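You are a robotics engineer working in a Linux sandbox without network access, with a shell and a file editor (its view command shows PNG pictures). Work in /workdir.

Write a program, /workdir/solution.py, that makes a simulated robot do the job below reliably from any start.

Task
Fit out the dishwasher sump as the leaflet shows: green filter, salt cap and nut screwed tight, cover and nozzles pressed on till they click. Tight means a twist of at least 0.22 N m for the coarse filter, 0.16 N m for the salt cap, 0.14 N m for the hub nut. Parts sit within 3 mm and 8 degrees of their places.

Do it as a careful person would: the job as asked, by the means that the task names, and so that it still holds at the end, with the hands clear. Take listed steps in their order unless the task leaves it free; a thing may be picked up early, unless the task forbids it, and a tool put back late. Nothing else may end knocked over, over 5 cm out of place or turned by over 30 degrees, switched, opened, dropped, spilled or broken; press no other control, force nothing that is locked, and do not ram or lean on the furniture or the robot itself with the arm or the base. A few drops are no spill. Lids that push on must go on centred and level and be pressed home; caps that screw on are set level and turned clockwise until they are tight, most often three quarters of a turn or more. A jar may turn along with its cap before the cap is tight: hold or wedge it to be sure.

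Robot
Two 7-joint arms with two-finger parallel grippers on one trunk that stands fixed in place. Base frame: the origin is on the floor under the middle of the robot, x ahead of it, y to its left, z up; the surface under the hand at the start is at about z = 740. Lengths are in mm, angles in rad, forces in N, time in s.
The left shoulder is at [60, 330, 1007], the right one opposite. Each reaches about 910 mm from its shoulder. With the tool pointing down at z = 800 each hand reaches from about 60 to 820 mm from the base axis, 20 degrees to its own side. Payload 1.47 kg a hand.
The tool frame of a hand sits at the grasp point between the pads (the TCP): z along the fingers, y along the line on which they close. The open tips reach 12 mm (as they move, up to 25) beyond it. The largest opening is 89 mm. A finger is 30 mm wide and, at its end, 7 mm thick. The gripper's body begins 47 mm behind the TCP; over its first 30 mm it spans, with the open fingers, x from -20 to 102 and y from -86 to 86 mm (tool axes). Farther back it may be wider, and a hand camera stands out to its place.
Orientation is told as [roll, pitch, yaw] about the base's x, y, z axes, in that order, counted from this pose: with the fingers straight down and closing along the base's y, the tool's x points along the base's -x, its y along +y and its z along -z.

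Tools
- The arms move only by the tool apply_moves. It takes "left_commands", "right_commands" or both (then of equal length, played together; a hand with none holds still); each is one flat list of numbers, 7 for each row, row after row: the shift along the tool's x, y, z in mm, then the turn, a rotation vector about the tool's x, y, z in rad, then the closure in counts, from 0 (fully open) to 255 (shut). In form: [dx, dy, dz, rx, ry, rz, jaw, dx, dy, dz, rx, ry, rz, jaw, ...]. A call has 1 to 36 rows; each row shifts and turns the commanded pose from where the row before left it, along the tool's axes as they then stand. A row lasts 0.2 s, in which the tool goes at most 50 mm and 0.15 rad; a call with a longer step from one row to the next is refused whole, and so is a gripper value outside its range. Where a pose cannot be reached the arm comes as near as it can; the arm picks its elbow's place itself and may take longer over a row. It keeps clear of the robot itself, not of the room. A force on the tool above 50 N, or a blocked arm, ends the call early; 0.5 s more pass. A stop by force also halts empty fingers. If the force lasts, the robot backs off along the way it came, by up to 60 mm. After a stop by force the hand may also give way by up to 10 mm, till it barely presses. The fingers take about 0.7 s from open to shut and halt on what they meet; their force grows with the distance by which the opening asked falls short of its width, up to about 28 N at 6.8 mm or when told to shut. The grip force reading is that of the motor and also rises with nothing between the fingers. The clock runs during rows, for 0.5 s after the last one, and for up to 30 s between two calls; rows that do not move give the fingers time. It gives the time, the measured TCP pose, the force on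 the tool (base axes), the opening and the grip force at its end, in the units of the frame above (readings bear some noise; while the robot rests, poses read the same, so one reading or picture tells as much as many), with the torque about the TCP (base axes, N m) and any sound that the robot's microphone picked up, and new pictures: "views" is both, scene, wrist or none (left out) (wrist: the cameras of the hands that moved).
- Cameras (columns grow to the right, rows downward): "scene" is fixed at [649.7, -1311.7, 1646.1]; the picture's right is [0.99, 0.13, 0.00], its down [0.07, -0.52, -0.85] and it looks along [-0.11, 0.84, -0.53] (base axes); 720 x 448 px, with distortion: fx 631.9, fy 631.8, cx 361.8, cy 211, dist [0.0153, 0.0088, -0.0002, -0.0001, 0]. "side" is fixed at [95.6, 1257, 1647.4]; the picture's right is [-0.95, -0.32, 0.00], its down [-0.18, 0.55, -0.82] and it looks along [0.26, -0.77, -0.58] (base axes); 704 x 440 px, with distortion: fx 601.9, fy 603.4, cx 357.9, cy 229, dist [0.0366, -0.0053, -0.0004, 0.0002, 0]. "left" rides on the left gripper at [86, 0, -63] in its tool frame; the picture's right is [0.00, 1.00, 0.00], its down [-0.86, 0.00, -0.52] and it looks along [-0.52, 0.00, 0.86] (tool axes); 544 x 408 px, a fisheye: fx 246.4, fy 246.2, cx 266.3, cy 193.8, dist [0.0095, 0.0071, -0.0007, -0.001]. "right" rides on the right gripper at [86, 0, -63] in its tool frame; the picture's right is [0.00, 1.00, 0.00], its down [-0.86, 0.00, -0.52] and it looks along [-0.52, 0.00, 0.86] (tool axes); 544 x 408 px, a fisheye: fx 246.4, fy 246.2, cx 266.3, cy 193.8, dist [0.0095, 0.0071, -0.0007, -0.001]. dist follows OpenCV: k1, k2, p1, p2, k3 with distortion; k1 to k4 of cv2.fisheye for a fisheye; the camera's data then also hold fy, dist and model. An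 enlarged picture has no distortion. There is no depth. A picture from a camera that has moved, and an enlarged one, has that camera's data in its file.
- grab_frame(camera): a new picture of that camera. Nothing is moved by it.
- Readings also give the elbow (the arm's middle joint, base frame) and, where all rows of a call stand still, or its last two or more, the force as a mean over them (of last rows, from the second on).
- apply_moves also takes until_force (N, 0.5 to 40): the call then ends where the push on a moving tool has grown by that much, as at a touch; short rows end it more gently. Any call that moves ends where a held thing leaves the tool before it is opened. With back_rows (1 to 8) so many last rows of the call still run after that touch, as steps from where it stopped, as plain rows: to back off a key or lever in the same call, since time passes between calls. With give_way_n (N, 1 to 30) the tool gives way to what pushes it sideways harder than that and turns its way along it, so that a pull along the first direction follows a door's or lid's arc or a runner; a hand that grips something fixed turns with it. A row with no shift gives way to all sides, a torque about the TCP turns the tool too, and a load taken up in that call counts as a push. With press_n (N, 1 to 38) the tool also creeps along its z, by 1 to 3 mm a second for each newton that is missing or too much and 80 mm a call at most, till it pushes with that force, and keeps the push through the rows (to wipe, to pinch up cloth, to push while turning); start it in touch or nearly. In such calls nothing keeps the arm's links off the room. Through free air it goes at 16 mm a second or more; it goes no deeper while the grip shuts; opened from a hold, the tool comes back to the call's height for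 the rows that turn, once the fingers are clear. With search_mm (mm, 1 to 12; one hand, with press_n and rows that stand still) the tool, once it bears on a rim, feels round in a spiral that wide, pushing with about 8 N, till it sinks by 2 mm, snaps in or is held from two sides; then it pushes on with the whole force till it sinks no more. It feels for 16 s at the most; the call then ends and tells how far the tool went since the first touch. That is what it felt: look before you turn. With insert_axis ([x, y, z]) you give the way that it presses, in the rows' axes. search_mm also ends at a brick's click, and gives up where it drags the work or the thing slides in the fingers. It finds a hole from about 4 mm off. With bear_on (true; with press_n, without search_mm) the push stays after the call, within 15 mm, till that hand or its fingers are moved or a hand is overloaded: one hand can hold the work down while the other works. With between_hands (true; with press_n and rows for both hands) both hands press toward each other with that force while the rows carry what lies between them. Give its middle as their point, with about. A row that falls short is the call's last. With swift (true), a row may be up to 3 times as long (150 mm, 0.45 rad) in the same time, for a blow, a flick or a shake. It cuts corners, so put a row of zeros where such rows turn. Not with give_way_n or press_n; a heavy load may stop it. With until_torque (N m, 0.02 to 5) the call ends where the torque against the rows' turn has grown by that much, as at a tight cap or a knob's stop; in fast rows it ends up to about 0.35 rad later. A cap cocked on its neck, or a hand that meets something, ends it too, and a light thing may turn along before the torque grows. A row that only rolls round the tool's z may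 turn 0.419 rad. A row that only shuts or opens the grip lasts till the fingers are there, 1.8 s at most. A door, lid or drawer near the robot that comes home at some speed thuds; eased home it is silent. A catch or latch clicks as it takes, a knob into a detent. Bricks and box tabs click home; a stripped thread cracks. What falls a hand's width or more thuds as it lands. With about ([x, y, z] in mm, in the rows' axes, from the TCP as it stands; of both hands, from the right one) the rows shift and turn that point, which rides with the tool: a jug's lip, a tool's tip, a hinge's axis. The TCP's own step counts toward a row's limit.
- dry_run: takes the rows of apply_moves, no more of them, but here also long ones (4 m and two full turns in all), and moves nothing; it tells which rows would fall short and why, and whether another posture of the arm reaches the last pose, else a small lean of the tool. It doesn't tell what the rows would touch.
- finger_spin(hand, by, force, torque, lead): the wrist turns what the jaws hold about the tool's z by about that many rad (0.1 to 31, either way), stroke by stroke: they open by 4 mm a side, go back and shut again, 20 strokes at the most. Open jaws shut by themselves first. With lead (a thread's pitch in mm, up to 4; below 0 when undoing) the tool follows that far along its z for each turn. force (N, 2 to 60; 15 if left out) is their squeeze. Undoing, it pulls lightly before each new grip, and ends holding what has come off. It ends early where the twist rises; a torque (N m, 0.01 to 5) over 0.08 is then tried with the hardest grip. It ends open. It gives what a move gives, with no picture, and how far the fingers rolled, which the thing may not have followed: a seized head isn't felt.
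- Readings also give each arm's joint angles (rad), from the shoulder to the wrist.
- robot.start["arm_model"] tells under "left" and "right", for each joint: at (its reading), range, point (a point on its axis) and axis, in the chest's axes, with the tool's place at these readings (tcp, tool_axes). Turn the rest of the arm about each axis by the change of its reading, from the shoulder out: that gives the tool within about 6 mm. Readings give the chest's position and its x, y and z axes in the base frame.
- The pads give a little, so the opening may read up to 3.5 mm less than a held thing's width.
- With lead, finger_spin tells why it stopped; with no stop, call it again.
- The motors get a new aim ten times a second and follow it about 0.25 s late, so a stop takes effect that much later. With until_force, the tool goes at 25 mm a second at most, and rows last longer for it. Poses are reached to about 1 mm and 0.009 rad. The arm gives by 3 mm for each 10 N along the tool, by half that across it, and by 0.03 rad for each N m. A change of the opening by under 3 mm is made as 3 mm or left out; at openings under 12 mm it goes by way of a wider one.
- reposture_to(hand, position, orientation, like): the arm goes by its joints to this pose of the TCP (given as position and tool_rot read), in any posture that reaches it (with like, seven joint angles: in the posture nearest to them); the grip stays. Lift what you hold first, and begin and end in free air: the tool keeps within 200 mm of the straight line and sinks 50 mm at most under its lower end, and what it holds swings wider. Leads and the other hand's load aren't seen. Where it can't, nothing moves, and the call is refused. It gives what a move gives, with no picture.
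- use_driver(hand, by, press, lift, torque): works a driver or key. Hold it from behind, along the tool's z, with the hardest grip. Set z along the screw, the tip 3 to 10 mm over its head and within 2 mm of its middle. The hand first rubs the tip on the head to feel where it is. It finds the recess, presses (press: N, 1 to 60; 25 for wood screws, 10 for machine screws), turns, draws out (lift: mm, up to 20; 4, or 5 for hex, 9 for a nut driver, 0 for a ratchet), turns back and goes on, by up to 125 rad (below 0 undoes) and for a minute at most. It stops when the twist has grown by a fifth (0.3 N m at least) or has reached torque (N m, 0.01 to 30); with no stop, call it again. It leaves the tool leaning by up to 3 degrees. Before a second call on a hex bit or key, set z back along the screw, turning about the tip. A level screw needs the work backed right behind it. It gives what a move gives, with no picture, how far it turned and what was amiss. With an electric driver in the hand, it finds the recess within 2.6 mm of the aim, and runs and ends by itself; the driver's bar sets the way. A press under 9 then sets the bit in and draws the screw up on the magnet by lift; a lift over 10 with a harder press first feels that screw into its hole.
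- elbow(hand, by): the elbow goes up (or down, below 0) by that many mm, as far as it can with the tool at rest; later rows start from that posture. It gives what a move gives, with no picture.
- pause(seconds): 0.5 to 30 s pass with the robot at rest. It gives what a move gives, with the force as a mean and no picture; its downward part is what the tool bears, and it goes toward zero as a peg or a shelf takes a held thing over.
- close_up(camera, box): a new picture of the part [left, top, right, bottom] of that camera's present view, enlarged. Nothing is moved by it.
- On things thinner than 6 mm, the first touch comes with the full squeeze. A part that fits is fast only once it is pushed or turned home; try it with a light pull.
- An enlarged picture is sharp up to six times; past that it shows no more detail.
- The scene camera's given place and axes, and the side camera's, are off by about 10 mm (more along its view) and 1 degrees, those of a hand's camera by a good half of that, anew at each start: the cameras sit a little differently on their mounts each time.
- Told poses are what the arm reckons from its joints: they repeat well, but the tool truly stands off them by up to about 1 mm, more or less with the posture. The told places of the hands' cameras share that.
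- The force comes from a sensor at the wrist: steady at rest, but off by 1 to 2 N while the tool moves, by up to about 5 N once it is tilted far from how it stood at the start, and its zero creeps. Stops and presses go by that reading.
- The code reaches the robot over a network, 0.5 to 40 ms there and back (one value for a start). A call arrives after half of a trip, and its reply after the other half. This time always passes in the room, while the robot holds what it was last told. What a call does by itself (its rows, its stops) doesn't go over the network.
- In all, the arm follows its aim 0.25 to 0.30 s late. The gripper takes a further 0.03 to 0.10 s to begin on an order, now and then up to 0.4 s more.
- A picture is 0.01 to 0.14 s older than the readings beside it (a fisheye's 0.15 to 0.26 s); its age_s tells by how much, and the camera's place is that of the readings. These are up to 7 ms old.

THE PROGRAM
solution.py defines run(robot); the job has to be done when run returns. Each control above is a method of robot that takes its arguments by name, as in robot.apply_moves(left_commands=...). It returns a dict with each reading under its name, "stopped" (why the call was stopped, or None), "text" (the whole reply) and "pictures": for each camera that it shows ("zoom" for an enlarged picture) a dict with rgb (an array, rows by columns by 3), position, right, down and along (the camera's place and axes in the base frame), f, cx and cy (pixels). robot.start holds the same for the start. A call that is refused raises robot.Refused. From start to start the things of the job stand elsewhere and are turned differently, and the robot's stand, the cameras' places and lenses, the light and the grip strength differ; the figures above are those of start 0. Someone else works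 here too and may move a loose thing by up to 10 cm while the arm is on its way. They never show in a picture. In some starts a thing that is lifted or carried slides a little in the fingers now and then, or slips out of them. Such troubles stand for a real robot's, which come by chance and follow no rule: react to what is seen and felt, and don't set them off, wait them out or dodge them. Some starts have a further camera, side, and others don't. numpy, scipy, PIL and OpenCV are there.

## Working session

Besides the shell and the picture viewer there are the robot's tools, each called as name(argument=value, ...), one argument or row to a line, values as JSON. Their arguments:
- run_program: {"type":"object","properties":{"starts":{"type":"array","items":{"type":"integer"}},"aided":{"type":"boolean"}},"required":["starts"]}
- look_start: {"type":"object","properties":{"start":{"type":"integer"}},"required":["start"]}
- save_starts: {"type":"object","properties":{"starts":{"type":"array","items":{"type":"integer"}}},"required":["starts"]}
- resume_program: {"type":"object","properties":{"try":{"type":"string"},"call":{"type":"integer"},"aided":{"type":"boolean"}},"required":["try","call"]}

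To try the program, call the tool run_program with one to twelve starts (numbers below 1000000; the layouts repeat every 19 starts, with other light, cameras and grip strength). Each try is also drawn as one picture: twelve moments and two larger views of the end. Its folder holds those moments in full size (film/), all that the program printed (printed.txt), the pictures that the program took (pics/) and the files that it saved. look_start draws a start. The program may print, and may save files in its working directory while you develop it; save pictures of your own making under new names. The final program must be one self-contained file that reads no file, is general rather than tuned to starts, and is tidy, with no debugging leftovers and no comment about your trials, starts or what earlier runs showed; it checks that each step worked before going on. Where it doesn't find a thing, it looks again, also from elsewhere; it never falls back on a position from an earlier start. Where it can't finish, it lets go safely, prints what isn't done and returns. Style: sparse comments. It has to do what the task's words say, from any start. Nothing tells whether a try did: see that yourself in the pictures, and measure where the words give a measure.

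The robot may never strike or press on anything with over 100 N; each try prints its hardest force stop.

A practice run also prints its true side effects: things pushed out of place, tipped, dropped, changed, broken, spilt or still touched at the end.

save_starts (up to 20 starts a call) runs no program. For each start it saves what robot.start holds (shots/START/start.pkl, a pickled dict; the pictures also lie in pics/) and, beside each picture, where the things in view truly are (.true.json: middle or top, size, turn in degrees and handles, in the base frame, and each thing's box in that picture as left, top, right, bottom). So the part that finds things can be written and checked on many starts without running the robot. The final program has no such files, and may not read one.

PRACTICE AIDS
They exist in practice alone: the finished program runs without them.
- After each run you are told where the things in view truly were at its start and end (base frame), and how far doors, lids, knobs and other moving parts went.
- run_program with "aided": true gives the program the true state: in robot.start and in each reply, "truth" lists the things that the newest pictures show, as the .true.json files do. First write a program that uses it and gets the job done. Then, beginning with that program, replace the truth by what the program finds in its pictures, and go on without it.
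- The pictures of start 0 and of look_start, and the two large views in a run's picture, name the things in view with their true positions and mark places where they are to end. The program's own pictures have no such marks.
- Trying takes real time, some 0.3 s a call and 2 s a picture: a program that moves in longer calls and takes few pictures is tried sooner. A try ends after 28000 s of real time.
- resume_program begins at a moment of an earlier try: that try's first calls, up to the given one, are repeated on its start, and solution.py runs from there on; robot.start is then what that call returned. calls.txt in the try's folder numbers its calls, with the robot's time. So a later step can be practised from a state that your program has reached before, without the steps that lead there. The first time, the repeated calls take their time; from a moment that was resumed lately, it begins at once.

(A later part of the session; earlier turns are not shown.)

View /tmp/m.png

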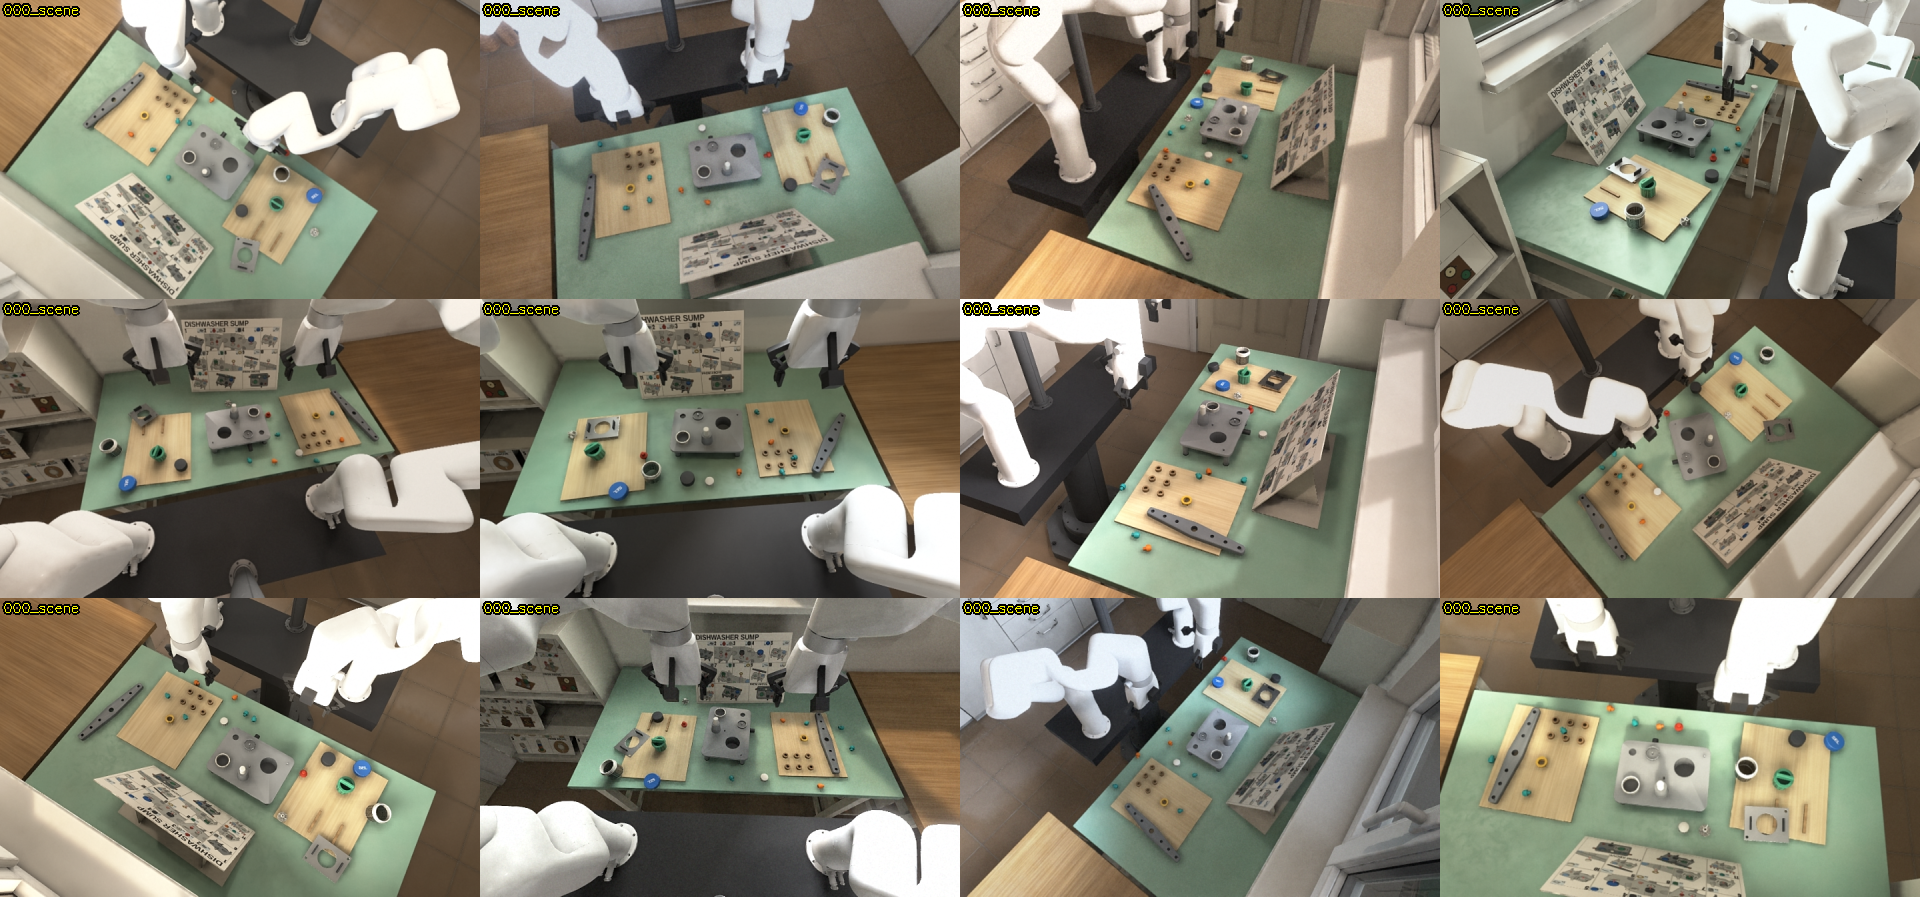

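```bash
cd /workdir; ls; cat build.sh; cat py; wc -l src/* dev/*
```

```text
__pycache__
build.sh
dev
pics
py
runs
shots
solution.py
src
start0
#!/bin/sh
# usage: build.sh files...  -> solution.py
cd /workdir && cat "$@" > solution.py && python3 -m py_compile solution.py && wc -l solution.py
#!/bin/bash
PYTHONPATH=$PYTHONPATH:/workdir/dev:/workdir OMP_NUM_THREADS=1 OPENBLAS_NUM_THREADS=1 exec python3 "$@"
  205 src/a_geom.py
   47 src/b_parts.py
  116 src/c_vision.py
  189 src/d_arm.py
  206 dev/a_geom_old.py
    3 dev/fix0.pkl
   45 dev/g_parts.py
   23 dev/g_sump.py
   88 dev/geo.py
   69 dev/lib0.py
  116 dev/lib1.py
   22 dev/mont.py
   28 dev/x1.py
   27 dev/x2.py
   15 dev/x3.py
   14 dev/x4.py
   90 dev/x_lib.py
   57 dev/x_res.py
 1360 total
```

```bash
cd /workdir; cat src/a_geom.py src/b_parts.py
```

```text
import itertools

import cv2
import numpy as np
from scipy.spatial.transform import Rotation

X, Y, Z = np.eye(3)
DOWN = np.diag([-1.0, 1.0, -1.0])
TAU = 2 * np.pi


# ---------------------------------------------------------------- geometry

def unit(v):
    v = np.asarray(v, float)
    return v / (np.linalg.norm(v, axis=-1, keepdims=True) + 1e-12)


def norm(v):
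    return float(np.linalg.norm(v))


def turn(v):
    return cv2.Rodrigues(np.asarray(v, float))[0]


def turn_of(R):
    return Rotation.from_matrix(R).as_rotvec()


def angle(a, b):
    return float(np.arccos(np.clip(unit(a) @ unit(b), -1, 1)))


def swing(a, b):
    """The shortest rotation that takes direction a to direction b."""
    axis = np.cross(a, b)
    if norm(axis) < 1e-9:
        axis = np.cross(a, X if abs(a[0]) < 0.9 else Y)
    return turn(unit(axis) * angle(a, b))


def heading(a):
    return np.array([np.cos(a), np.sin(a), 0.0])


def bearing(v):
    return float(np.arctan2(v[1], v[0]))


def wrap(a, period=TAU):
    return (a + period / 2) % period - period / 2


class Pose:
    def __init__(self, p=(0, 0, 0), R=None):
        self.p = np.array(p, float)
        self.R = np.eye(3) if R is None else np.array(R, float)

    def __matmul__(self, other):
        return Pose(self(other.p), self.R @ other.R)

    def __call__(self, points):
        return np.asarray(points, float) @ self.R.T + self.p

    def __add__(self, shift):
        return Pose(self.p + shift, self.R)

    def local(self, points):
        return (np.asarray(points, float) - self.p) @ self.R

    def inv(self):
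        return Pose(-self.R.T @ self.p, self.R.T)

    def turned(self, R, about):
        return Pose(about + R @ (self.p - about), R @ self.R)

    def spun(self, a):
        return Pose(self.p, self.R @ turn(a * Z))

    @property
    def axis(self):
        return self.R[:, 2]

    @property
    def yaw(self):
        return bearing(self.R[:, 0])


def segment(a, b, step):
    a, b = np.asarray(a, float), np.asarray(b, float)
    n = max(1, int(norm(b - a) / step + 0.37))
    return a + np.outer((np.arange(n) + 0.5) / n, b - a), np.tile(unit(b - a), (n, 1))


def circle(at, r, step):
    a = np.linspace(0, TAU, max(12, int(TAU * r / step)), endpoint=False)
    ring = np.c_[np.cos(a), np.sin(a), 0 * a]
    return np.asarray(at, float) + r * ring, np.cross(Z, ring)


class Turned:
    """A solid of revolution, from its (radius, height) outline."""

    def __init__(self, outline, at=(0, 0, 0)):
        self.outline, self.at = np.array(outline, float), np.array(at, float)
        r, low, high = self.outline[:, 0].max(), self.outline[:, 1].min(), self.outline[:, 1].max()
        self.bounds = self.at + [[-r, -r, low], [r, r, high]]

    def first_hit(self, starts, rays):
        (r, z), (dr, dz) = self.outline.T, (np.roll(self.outline, -1, 0) - self.outline).T
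        ox, oy, oz = (starts - self.at).T[..., None]
        ux, uy, uz = rays.T[..., None]
        m, n = dz * r + dr * (oz - z), dr * uz
        a = dz ** 2 * (ux ** 2 + uy ** 2) - n ** 2 + 1e-12
        b = dz ** 2 * (ox * ux + oy * uy) - m * n
        root = np.sqrt(np.maximum(b * b - a * (dz ** 2 * (ox ** 2 + oy ** 2) - m ** 2), 0))
        t = np.stack([(-b - root) / a, (-b + root) / a])
        across, up = np.hypot(ox + t * ux, oy + t * uy) - r, oz + t * uz - z
        share = (across * dr + up * dz) / (dr ** 2 + dz ** 2)
        real = (t > 0) & (share >= 0) & (share <= 1) & (np.abs(across * dz - up * dr) < 0.01)
        return np.where(real, t, np.inf).min((0, 2))

    def creases(self, step):
        return [circle(self.at + z * Z, r, step) for r, z in self.outline if r > 0]

    def limbs(self, eye, step):
        e = eye - self.at
        found = []
        for (r1, z1), (r2, z2) in zip(self.outline, self.outline[1:]):
            if z2 - z1 < 1.5 or min(r1, r2) == 0:
                continue
            c = (r1 + (r2 - r1) / (z2 - z1) * (e[2] - z1)) / (np.hypot(e[0], e[1]) + 1e-9)
            for side in (-1, 1) if abs(c) < 0.97 else ():
                u = heading(bearing(e) + side * np.arccos(c))
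                found.append(segment(self.at + r1 * u + z1 * Z, self.at + r2 * u + z2 * Z, step / 2))
        return found


class Slab:
    """A convex, anticlockwise polygon extruded along z; `posts` if its upright edges are sharp."""

    def __init__(self, outline, bottom, top, posts=True):
        self.outline, self.bottom, self.top, self.posts = np.array(outline, float), bottom, top, posts
        self.bounds = np.array([[*self.outline.min(0), bottom], [*self.outline.max(0), top]])
        corners = np.c_[self.outline, np.zeros(len(self.outline))]
        sides = unit(np.cross(np.roll(corners, -1, 0) - corners, Z))
        self.normals = np.r_[sides, [Z, -Z]]
        self.offsets = np.r_[(sides * corners).sum(1), top, -bottom]

    def first_hit(self, starts, rays):
        slope = rays @ self.normals.T + 1e-12
        t = (self.offsets - starts @ self.normals.T) / slope
        enter, leave = np.where(slope < 0, t, 0).max(1), np.where(slope > 0, t, np.inf).min(1)
        return np.where(leave > enter, enter, np.inf)

    def creases(self, step):
        found = []
        for a, b in zip(self.outline, np.roll(self.outline, -1, 0)):
            found += [segment([*a, z], [*b, z], step) for z in (self.bottom, self.top)]
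            if self.posts and self.top - self.bottom > 3:
                found.append(segment([*a, self.bottom], [*a, self.top], step))
        return found

    def limbs(self, eye, step):
        return []


def block(centre, size, bottom, top, yaw=0.0):
    corners = np.array([[-1, -1], [1, -1], [1, 1], [-1, 1]]) * np.array(size) / 2 + centre
    return Slab(corners @ turn(yaw * Z)[:2, :2].T, bottom, top)


class Shape:
    """A union of solids, with the edges that a camera sees of it; `rims` are (x, y, z, r) of holes."""

    def __init__(self, solids, rims=(), step=2.0):
        self.solids, self.step = solids, step
        lines = [line for solid in solids for line in solid.creases(step)]
        lines += [circle(rim[:3], rim[3], step / 2) for rim in rims]
        self.points, self.tangents = (np.concatenate(part) for part in zip(*lines))
        self.centre = (self.points.min(0) + self.points.max(0)) / 2
        self.radius = float(np.linalg.norm(self.points - self.centre, axis=1).max())

    def first_hit(self, starts, rays):
        nearest = np.full(len(rays), np.inf)
        starts = np.broadcast_to(starts, rays.shape)
        for solid in self.solids:
            off = solid.bounds.mean(0) - starts
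            miss = (off ** 2).sum(1) - np.maximum((off * rays).sum(1), 0) ** 2
            near = miss < ((solid.bounds[1] - solid.bounds[0]) ** 2).sum() / 4
            if near.any():
                nearest[near] = np.minimum(nearest[near], solid.first_hit(starts[near], rays[near]))
        return nearest

    def hides(self, points, eye):
        reach = np.linalg.norm(points - eye, axis=1)
        return self.first_hit(eye, (points - eye) / reach[:, None]) < reach - 0.4

    def edges(self, eye):
        lines = [(self.points, self.tangents)]
        lines += [line for solid in self.solids for line in solid.limbs(eye, self.step)]
        points, tangents = (np.concatenate(part) for part in zip(*lines))
        seen = ~self.hides(points, eye) & (np.abs((unit(points - eye) * tangents).sum(1)) < 0.95)
        return points[seen], tangents[seen]


# ---------------------------------------------------------------- the parts, in mm from each one's underside

TABLE, BOARD, DECK = 740.0, 8.0, 60.0
WELL, DRAIN, PUMP, NECK, TOWER = (-55, -25), (92, -55), (36.5, -55), (82, 42), (0, 48)


def rounded(a, b, r):
    return [(sx * (a - r) + r * np.cos(t), sy * (b - r) + r * np.sin(t))
            for k, (sx, sy) in enumerate([(1, 1), (-1, 1), (-1, -1), (1, -1)])
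            for t in np.linspace(k, k + 1, 5) * np.pi / 2]


def peg(r, height, bevel, at=(0, 0, 0), rise=None):
    return Turned([(0, 0), (r, 0), (r, height - (rise or bevel)), (r - bevel, height), (0, height)], at)


SUMP = Shape([Slab(rounded(124.6, 89.8, 20), DECK - 10, DECK, posts=False),
              Turned([(17.5, 0), (20, 0), (20, 8), (17.5, 8)], (*PUMP, DECK)),
              peg(2.5, 13, 0.7, (*PUMP, DECK)),
              Turned([(20.7, 0), (24.2, 0), (24.2, 15), (20.7, 15)], (*NECK, DECK)),
              Turned([(0, 0), (20, 0), (16, 40), (9, 40), (9, 69.5), (7.5, 71), (0, 71)], (*TOWER, DECK)),
              peg(3, 8, 1.2, (-107, -62, DECK)), peg(3, 8, 1.2, (-3, 12, DECK))],
             [(*WELL, DECK, 28.1), (*DRAIN, DECK, 10.3)], step=3)

SHAPES = {
    "check valve": Shape([Turned([(0, 0), (8.6, 0), (10, 1.4), (10, 10), (13, 10), (13, 12), (6.5, 15),
                                  (6.5, 26.5), (5, 28), (0, 28)])], step=1.5),
    "impeller": Shape([Turned([(2.8, 0), (16, 0), (16, 2), (6, 2), (6, 19.4), (5.4, 20), (2.8, 20)])]
                      + [block((10.25, 0), (10.5, 2), 2, 12, k * TAU / 6) for k in range(6)], step=1.5),
    "pump cover": Shape([peg(23.4, 25, 1, rise=2.6)]),
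    "salt cap": Shape([peg(28.5, 18, 1.5)]),
    "sieve plate": Shape([block((0, 0), (120, 92), 0, 1.8), block((44, 0), (3.4, 35.5), 1.8, 18),
                          block((-44, 0), (3.4, 35.5), 1.8, 18)],
                         [(0, 0, 1.8, 28.2), (52, 37, 1.8, 3.8), (-52, -37, 1.8, 3.8)], step=3),
    "fine filter": Shape([Turned([(24.3, 0), (27, 0), (27, 48), (31, 48), (31, 51), (27.5, 51), (27.5, 60),
                                  (24.3, 60)])], step=2.5),
    "coarse filter": Shape([Turned([(0, 0), (22.4, 0), (23.6, 1.2), (23.6, 41), (27.5, 41), (27.5, 44), (20, 44),
                                    (20, 3), (0, 3)]), block((0, 0), (49, 8), 44, 60)], step=2.5),
    "bearing ring": Shape([Turned([(9.4, 0), (15.5, 0), (16, 0.5), (16, 4.5), (15.5, 5), (9.4, 5)])], step=1.5),
    "spray arm": Shape([Slab([(149, -11.5), (149, 11.5), (15, 22), (-15, 22), (-149, 11.5), (-149, -11.5),
                              (-15, -22), (15, -22)], 0, 16, posts=False)],
                       [(0, 0, 16, 9.35)] + [(x, 0, 16, 5.2) for x in (-135, -95, -55, 55, 95, 135)], step=3),
    "hub nut": Shape([peg(15, 16.3, 1, rise=3.2)], step=1.5),
    "nozzle": Shape([Turned([(0, 0), (3.8, 0), (5, 1.2), (5, 9), (9, 9), (9, 18), (6, 22), (0, 22)])], step=1.2),
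}
```

```bash
cd /workdir; cat src/c_vision.py src/d_arm.py
```

```text
# ---------------------------------------------------------------- fitting shapes to pictures

class View:
    """An enlarged hand-camera picture; `blinds` are the (shape, pose) of things that may stand in its way."""

    def __init__(self, picture, tool, lens, blinds):
        self.tool, self.lens, self.blinds = tool, lens, blinds
        self.f, self.centre = picture["f"], np.array([picture["cx"], picture["cy"]])
        self.rgb = np.ascontiguousarray(picture["rgb"])
        self.size = np.array(self.rgb.shape[1::-1])
        self.blurred = {}

    @property
    def camera(self):
        return self.tool @ self.lens.mount

    def project(self, points):
        q = self.camera.local(points)
        return self.f * q[..., :2] / np.maximum(q[..., 2:], 1.0) + self.centre

    def rays(self, pixels):
        q = (np.asarray(pixels, float) - self.centre) / self.f
        return unit(np.concatenate([q, np.ones_like(q[..., :1])], -1) @ self.camera.R.T)

    def at_height(self, pixels, z):
        rays, eye = self.rays(pixels), self.camera.p
        return eye + rays * (z - eye[2]) / np.minimum(rays[..., 2:], -1e-3)

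    def shows(self, points):
        pixels = self.project(points)
        seen = (pixels > 4).all(1) & (pixels < self.size - 5).all(1)
        for shape, pose in self.blinds:
            if seen.any():
                seen[seen] = ~shape.hides(pose.local(points[seen]), pose.local(self.camera.p))
        return seen

    def edges(self, shape, pose):
        points, tangents = shape.edges(pose.local(self.camera.p))
        seen = self.shows(pose(points))
        return points[seen], tangents[seen]

    def sample(self, pixels, stride):
        if stride not in self.blurred:
            tones = 16 * np.sqrt(self.rgb.astype(np.float32) + 8)
            self.blurred[stride] = cv2.GaussianBlur(tones, (0, 0), 0.75 * stride)
        return cv2.remap(self.blurred[stride], pixels.astype(np.float32), None, cv2.INTER_LINEAR,
                         borderMode=cv2.BORDER_REPLICATE)

    def match(self, points, tangents, spread):
        """For each edge point: the way to the likeliest edge in the picture, in mm, and how sure that is."""
        camera = self.camera
        q, t = camera.local(points), tangents @ camera.R
        flat = q[:, :2] / q[:, 2:]
        along = unit(t[:, :2] - flat * t[:, 2:])
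        across = along[:, ::-1] * [1, -1]
        slope = np.c_[across, -(across * flat).sum(1)] * self.f / q[:, 2:]
        scale = np.linalg.norm(slope, axis=1)
        span = 2.5 * spread * scale.mean()
        stride = 1 if span < 14 else 2 if span < 36 else 4
        steps = np.arange(-int(max(4, span / stride)) - 2, int(max(4, span / stride)) + 3) * stride
        line = (self.f * flat + self.centre)[:, None] + steps[:, None] * across[:, None]
        profile = sum(self.sample(line + k * stride * along[:, None], stride) for k in (-2, 0, 2)) / 3
        rise = np.linalg.norm(profile[:, 2:] - profile[:, :-2], axis=2) / 2
        before, here, after = rise[:, :-2], rise[:, 1:-1], rise[:, 2:]
        finer = np.clip(0.5 * (before - after) / np.minimum(before - 2 * here + after, -1e-6), -0.5, 0.5)
        offsets = (steps[2:-2] + stride * finer) / scale[:, None]
        belief = ((here >= before) & (here > after)) * here ** 2 / (here ** 2 + 16) * np.exp(-(offsets / spread) ** 2 / 2)
        best = np.arange(len(points)), belief.argmax(1)
        return offsets[best], belief[best], (slope / scale[:, None]) @ camera.R.T


def doubt(shift, twist, axes=np.eye(3)):
    """The information in a pose that is known to within these mm and rad along the given axes."""
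    both = np.kron(np.eye(2), axes)
    return both @ np.diag(1 / np.r_[np.broadcast_to(shift, 3), np.broadcast_to(twist, 3)] ** 2) @ both.T


def fit(shape, pose, views, spreads, known=None, guess=None, lens=None):
    """Moves a shape onto its edges in the views, and with `lens` the camera's mount too: (pose, agreement)."""
    known, guess = doubt(30, 0.6) if known is None else known, guess or pose
    drawn, agreement = None, 0.0
    for spread in spreads:
        centre = pose(shape.centre)
        if drawn is None or norm(centre - drawn(shape.centre)) > 3 or norm(turn_of(pose.R @ drawn.R.T)) > 0.04:
            drawn, edges = pose, [view.edges(shape, pose) for view in views]
        H, b = np.eye(12), np.zeros(12)
        H[:6, :6] = known
        b[:6] = known @ np.r_[guess(shape.centre) - centre, turn_of(guess.R @ pose.R.T)]
        if lens:
            back = lens.mount.inv() @ lens.told
            H[6:, 6:] = doubt(6, 0.012)
            b[6:] = H[6:, 6:] @ np.r_[back.p, turn_of(back.R)]
        beliefs = []
        for view, (points, tangents) in zip(views, edges):
            if len(points) < 8:
                continue
            points = pose(points)
            offsets, belief, normals = view.match(points, tangents @ pose.R.T, spread)
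            J = np.c_[normals, np.cross(points - centre, normals), np.zeros((len(points), 6))]
            if lens:
                inner = normals @ view.camera.R
                J[:, 6:] = -np.c_[inner, np.cross(view.camera.local(points), inner)]
            weights = belief * min(1, 60 / len(points)) / (0.4 * spread) ** 2
            H += J.T @ (J * weights[:, None])
            b += J.T @ (weights * offsets)
            beliefs.append(belief)
        if not beliefs:
            return pose, 0.0
        step = np.linalg.solve(H, b)
        pose = pose.turned(turn(step[3:6]), centre) + step[:3]
        if lens:
            lens.mount = lens.mount @ Pose(step[6:9], turn(step[9:]))
        agreement = float(np.concatenate(beliefs).mean())
    return pose, agreement


# ---------------------------------------------------------------- arms, grippers and their cameras

OPEN, PAD = 88.7, 15.0


class Setback(Exception):
    """A step that went wrong and may be tried again."""


def reach(width):
    """How far the fingertips stand beyond the TCP."""
    return float(np.interp(width, [0, 8, 19, 33, 47, 61, 75, OPEN], [24, 24.6, 25, 24.6, 23.1, 20.4, 17.1, 12]))


def gripper_boxes(width):
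    """(low corner, high corner) of the boxes that make up a gripper, fingers first, in the tool frame."""
    tip, inner = reach(width), width / 2
    knuckle = float(np.interp(width, [0, 18, 47, OPEN], [54, 62, 75, 88]))
    side = [((-PAD, inner, tip - 12), (PAD, inner + 7, tip)),
            ((-PAD, inner, tip - 46), (PAD, inner + 13, tip - 12)),
            ((-PAD, inner + 3, tip - 62), (PAD, inner + 30, tip - 42)),
            ((-9, inner + 3, tip - 100), (9, knuckle, tip - 52))]
    fingers = [box for (x0, y0, z0), (x1, y1, z1) in side
               for box in (((x0, y0, z0), (x1, y1, z1)), ((x0, -y1, z0), (x1, -y0, z1)))]
    return np.array(fingers + [((-22, -53, -75), (29, 53, -44)), ((-38, -53, -160), (38, 53, -75)),
                               ((-59, -30, -120), (-30, 30, -78)), ((70, -18, -100), (112, 18, -45)),
                               ((30, -12, -132), (90, 12, -90))], float)


def finger_shape(width, margin=1.5):
    return Shape([block((low + high)[:2] / 2, (high - low)[:2] + 2 * margin, low[2], high[2] + margin)
                  for low, high in gripper_boxes(width)[:10]], step=50)


class Chain:
    """An arm's kinematics, for many postures at a time."""

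    def __init__(self, model, chest):
        self.at, (self.low, self.high) = np.array(model["at"]), np.array(model["range"]).T
        self.axes, self.points = unit(np.array(model["axis"]) @ chest.R.T), chest(model["point"])
        self.tool = chest @ Pose(model["tcp"], Rotation.from_matrix(np.array(model["tool_axes"]).T).as_matrix())
        self.sense = np.sign(self.axes[0, 2])
        self.crosses = [np.cross(np.eye(3), axis) for axis in self.axes]

    def forward(self, q):
        R, t = np.tile(np.eye(3), (len(q), 1, 1)), np.zeros((len(q), 3))
        points, axes = np.zeros((2, len(q), 7, 3))
        turns = (q - self.at)[:, :, None, None]
        for i, K in enumerate(self.crosses):
            points[:, i], axes[:, i] = R @ self.points[i] + t, R @ self.axes[i]
            R = R @ (np.eye(3) + np.sin(turns[:, i]) * K + (1 - np.cos(turns[:, i])) * (K @ K))
            t = points[:, i] - R @ self.points[i]
        return R @ self.tool.p + t, R @ self.tool.R, points, axes

    def solve(self, places, turns, q, swivel=0.05):
        """Postures near q for these tool poses; NaN where there is none."""
        q, live = np.array(q, float), np.arange(len(q))
        ease = np.array([1, 1, swivel, 1, 1, 1, 1])
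        for _ in range(24):
            p, R, points, axes = self.forward(q[live])
            error = np.c_[(places[live] - p) / 300, Rotation.from_matrix(turns[live] @ R.transpose(0, 2, 1)).as_rotvec()]
            J = np.concatenate([np.cross(axes, p[:, None] - points) / 300, axes], 2) * ease[:, None]
            step = (J @ np.linalg.solve(J.transpose(0, 2, 1) @ J + 1e-4 * np.eye(6), error[..., None]))[..., 0] * ease
            q[live] += step / np.maximum(1, np.abs(step).max(1, keepdims=True) / 0.5)
            live = live[np.abs(error).max(1) > 2e-3]
            if not len(live):
                break
        q[live] = np.nan
        return q

    def slack(self, q):
        """The least room to a joint limit, a stretched elbow or a straight wrist, in rad."""
        room = np.minimum(q - self.low, self.high - q).min(1)
        return np.nan_to_num(np.min([room, q[:, 3] - 0.62, q[:, 5]], 0), nan=-1)

    def postures(self, poses, margin=0.12):
        """A roomy posture for each tool pose, with the elbow up if that will do; NaN where there is none."""
        places, turns = np.array([pose.p for pose in poses]), np.array([pose.R for pose in poses])
        wrists = places - 230 * turns[:, :, 2] - self.points[0]
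        found, best = np.full((len(poses), 7), np.nan), np.full(len(poses), margin)
        for swivel, roll in itertools.product((0.0, 0.5, -0.5, 1.0, -1.0), (0.0, 1.7, -1.7)):
            todo = np.flatnonzero((best < 0.3) & (np.linalg.norm(wrists, axis=1) < 730))
            if not len(todo):
                break
            q = np.tile([0, 0.6, swivel, 1.9, roll, 1.2, 0], (len(todo), 1))
            q[:, 0] = self.sense * np.arctan2(wrists[todo, 1], wrists[todo, 0]) - swivel
            M = self.forward(q)[1].transpose(0, 2, 1) @ turns[todo]
            q[:, 6] = self.sense * np.arctan2(M[:, 1, 0] - M[:, 0, 1], M[:, 0, 0] + M[:, 1, 1])
            q = wrap(self.solve(places[todo], turns[todo], q))
            slack = self.slack(q)
            better = slack > best[todo] + 0.1 * abs(swivel)
            found[todo[better]], best[todo[better]] = q[better], slack[better]
        return found


class Lens:
    """Where a hand's camera is told to sit, and where it was found to sit."""

    def __init__(self, picture, tool):
        self.told = Pose((86.0, 0.0, -63.4), tool.R.T @ axes_of(picture))
        self.mount = self.told
        self.f, self.centre = picture["f"], np.array([picture["cx"], picture["cy"]])
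        self.size = np.array(picture["rgb"].shape[1::-1])

    def box(self, points):
        """The part of the fisheye picture that holds these points of the tool frame."""
        q = self.mount.local(points)
        pixels = self.centre + self.f * unit(q[:, :2]) * np.arctan2(np.hypot(q[:, 0], q[:, 1]), q[:, 2])[:, None]
        middle = (pixels.min(0) + pixels.max(0)) / 2
        half = np.clip(np.ptp(pixels, axis=0).max() / 2, 42, 165)
        middle = np.clip(middle, half, self.size - 1 - half)
        return [int(v) for v in (*(middle - half), *(middle + half))]


def axes_of(picture):
    return Rotation.from_matrix(np.c_[picture["right"], picture["down"], picture["along"]]).as_matrix()


class Hand:
    def __init__(self, robot, side, readings):
        self.robot, self.side, self.readings = robot, side, readings
        chest = Pose(readings["chest position"], np.array(readings["chest axes"]).T)
        self.chain = Chain(robot.start["arm_model"][side], chest)
        self.lens = Lens(robot.start["pictures"][side], self.pose)
        self.aim, self.jaw = self.pose, 0

    def reading(self, name):
        return np.array(self.readings[f"{self.side}_{name}"], float)

    @property
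    def pose(self):
        return Pose(self.reading("position"), Rotation.from_euler("xyz", self.reading("tool_rot")).as_matrix() @ DOWN)

    @property
    def width(self):
        return float(self.reading("gripper_width"))

    @property
    def joints(self):
        return self.reading("joint angles")

    def note(self, reply, aim=None):
        self.readings.update(reply)
        now = self.pose
        kept = aim and not reply["stopped"] and norm(aim.p - now.p) < 4 and norm(turn_of(aim.R @ now.R.T)) < 0.04
        self.aim = aim if kept else now
        return reply

    def play(self, path, **options):
        """Runs the tool through these poses, one row each."""
        for first in range(0, len(path), 36):
            poses, rows = path[first:first + 36], []
            for before, after in zip([self.aim] + poses, poses):
                rows += [*before.local(after.p), *turn_of(before.R.T @ after.R), self.jaw]
            reply = self.robot.apply_moves(**{f"{self.side}_commands": [float(v) for v in rows]}, **options)
            self.note(reply, None if "press_n" in options else poses[-1])
            if reply["stopped"] or norm(self.aim.p - poses[-1].p) > 1e-6:
                break
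        return reply

    def move(self, goal, pace=45.0, **options):
        return self.play(line(self.aim, goal, pace), **options)

    def set_jaws(self, width):
        self.jaw = int(np.clip(round((OPEN - width) / 0.349), 0, 255))
        return self.play([self.aim])

    def rest(self, seconds=0.6):
        return self.note(self.robot.pause(seconds=seconds), self.aim)

    def reposture(self, goal, joints):
        orientation = Rotation.from_matrix(goal.R @ DOWN.T).as_euler("xyz")
        return self.note(self.robot.reposture_to(hand=self.side, position=goal.p.tolist(),
                                                 orientation=orientation.tolist(), like=joints.tolist()), goal)

    def look(self, centre, radius, blinds=()):
        """An enlarged picture of a ball in the room."""
        ball = centre + radius * np.r_[np.eye(3), -np.eye(3)] @ (self.pose @ self.lens.mount).R.T
        picture = self.robot.close_up(camera=self.side, box=self.lens.box(self.pose.local(ball)))["pictures"]["zoom"]
        tool = Pose(self.pose.p, axes_of(picture) @ self.lens.told.R.T)
        return View(picture, tool, self.lens, [(finger_shape(self.width), tool), *blinds])


def line(start, goal, pace):
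    twist = turn_of(start.R.T @ goal.R)
    n = max(1, int(np.ceil(max(norm(goal.p - start.p) / pace, norm(twist) / 0.14))))
    return [Pose(start.p + (goal.p - start.p) * k / n, start.R @ turn(twist * k / n)) for k in range(1, n + 1)]
```

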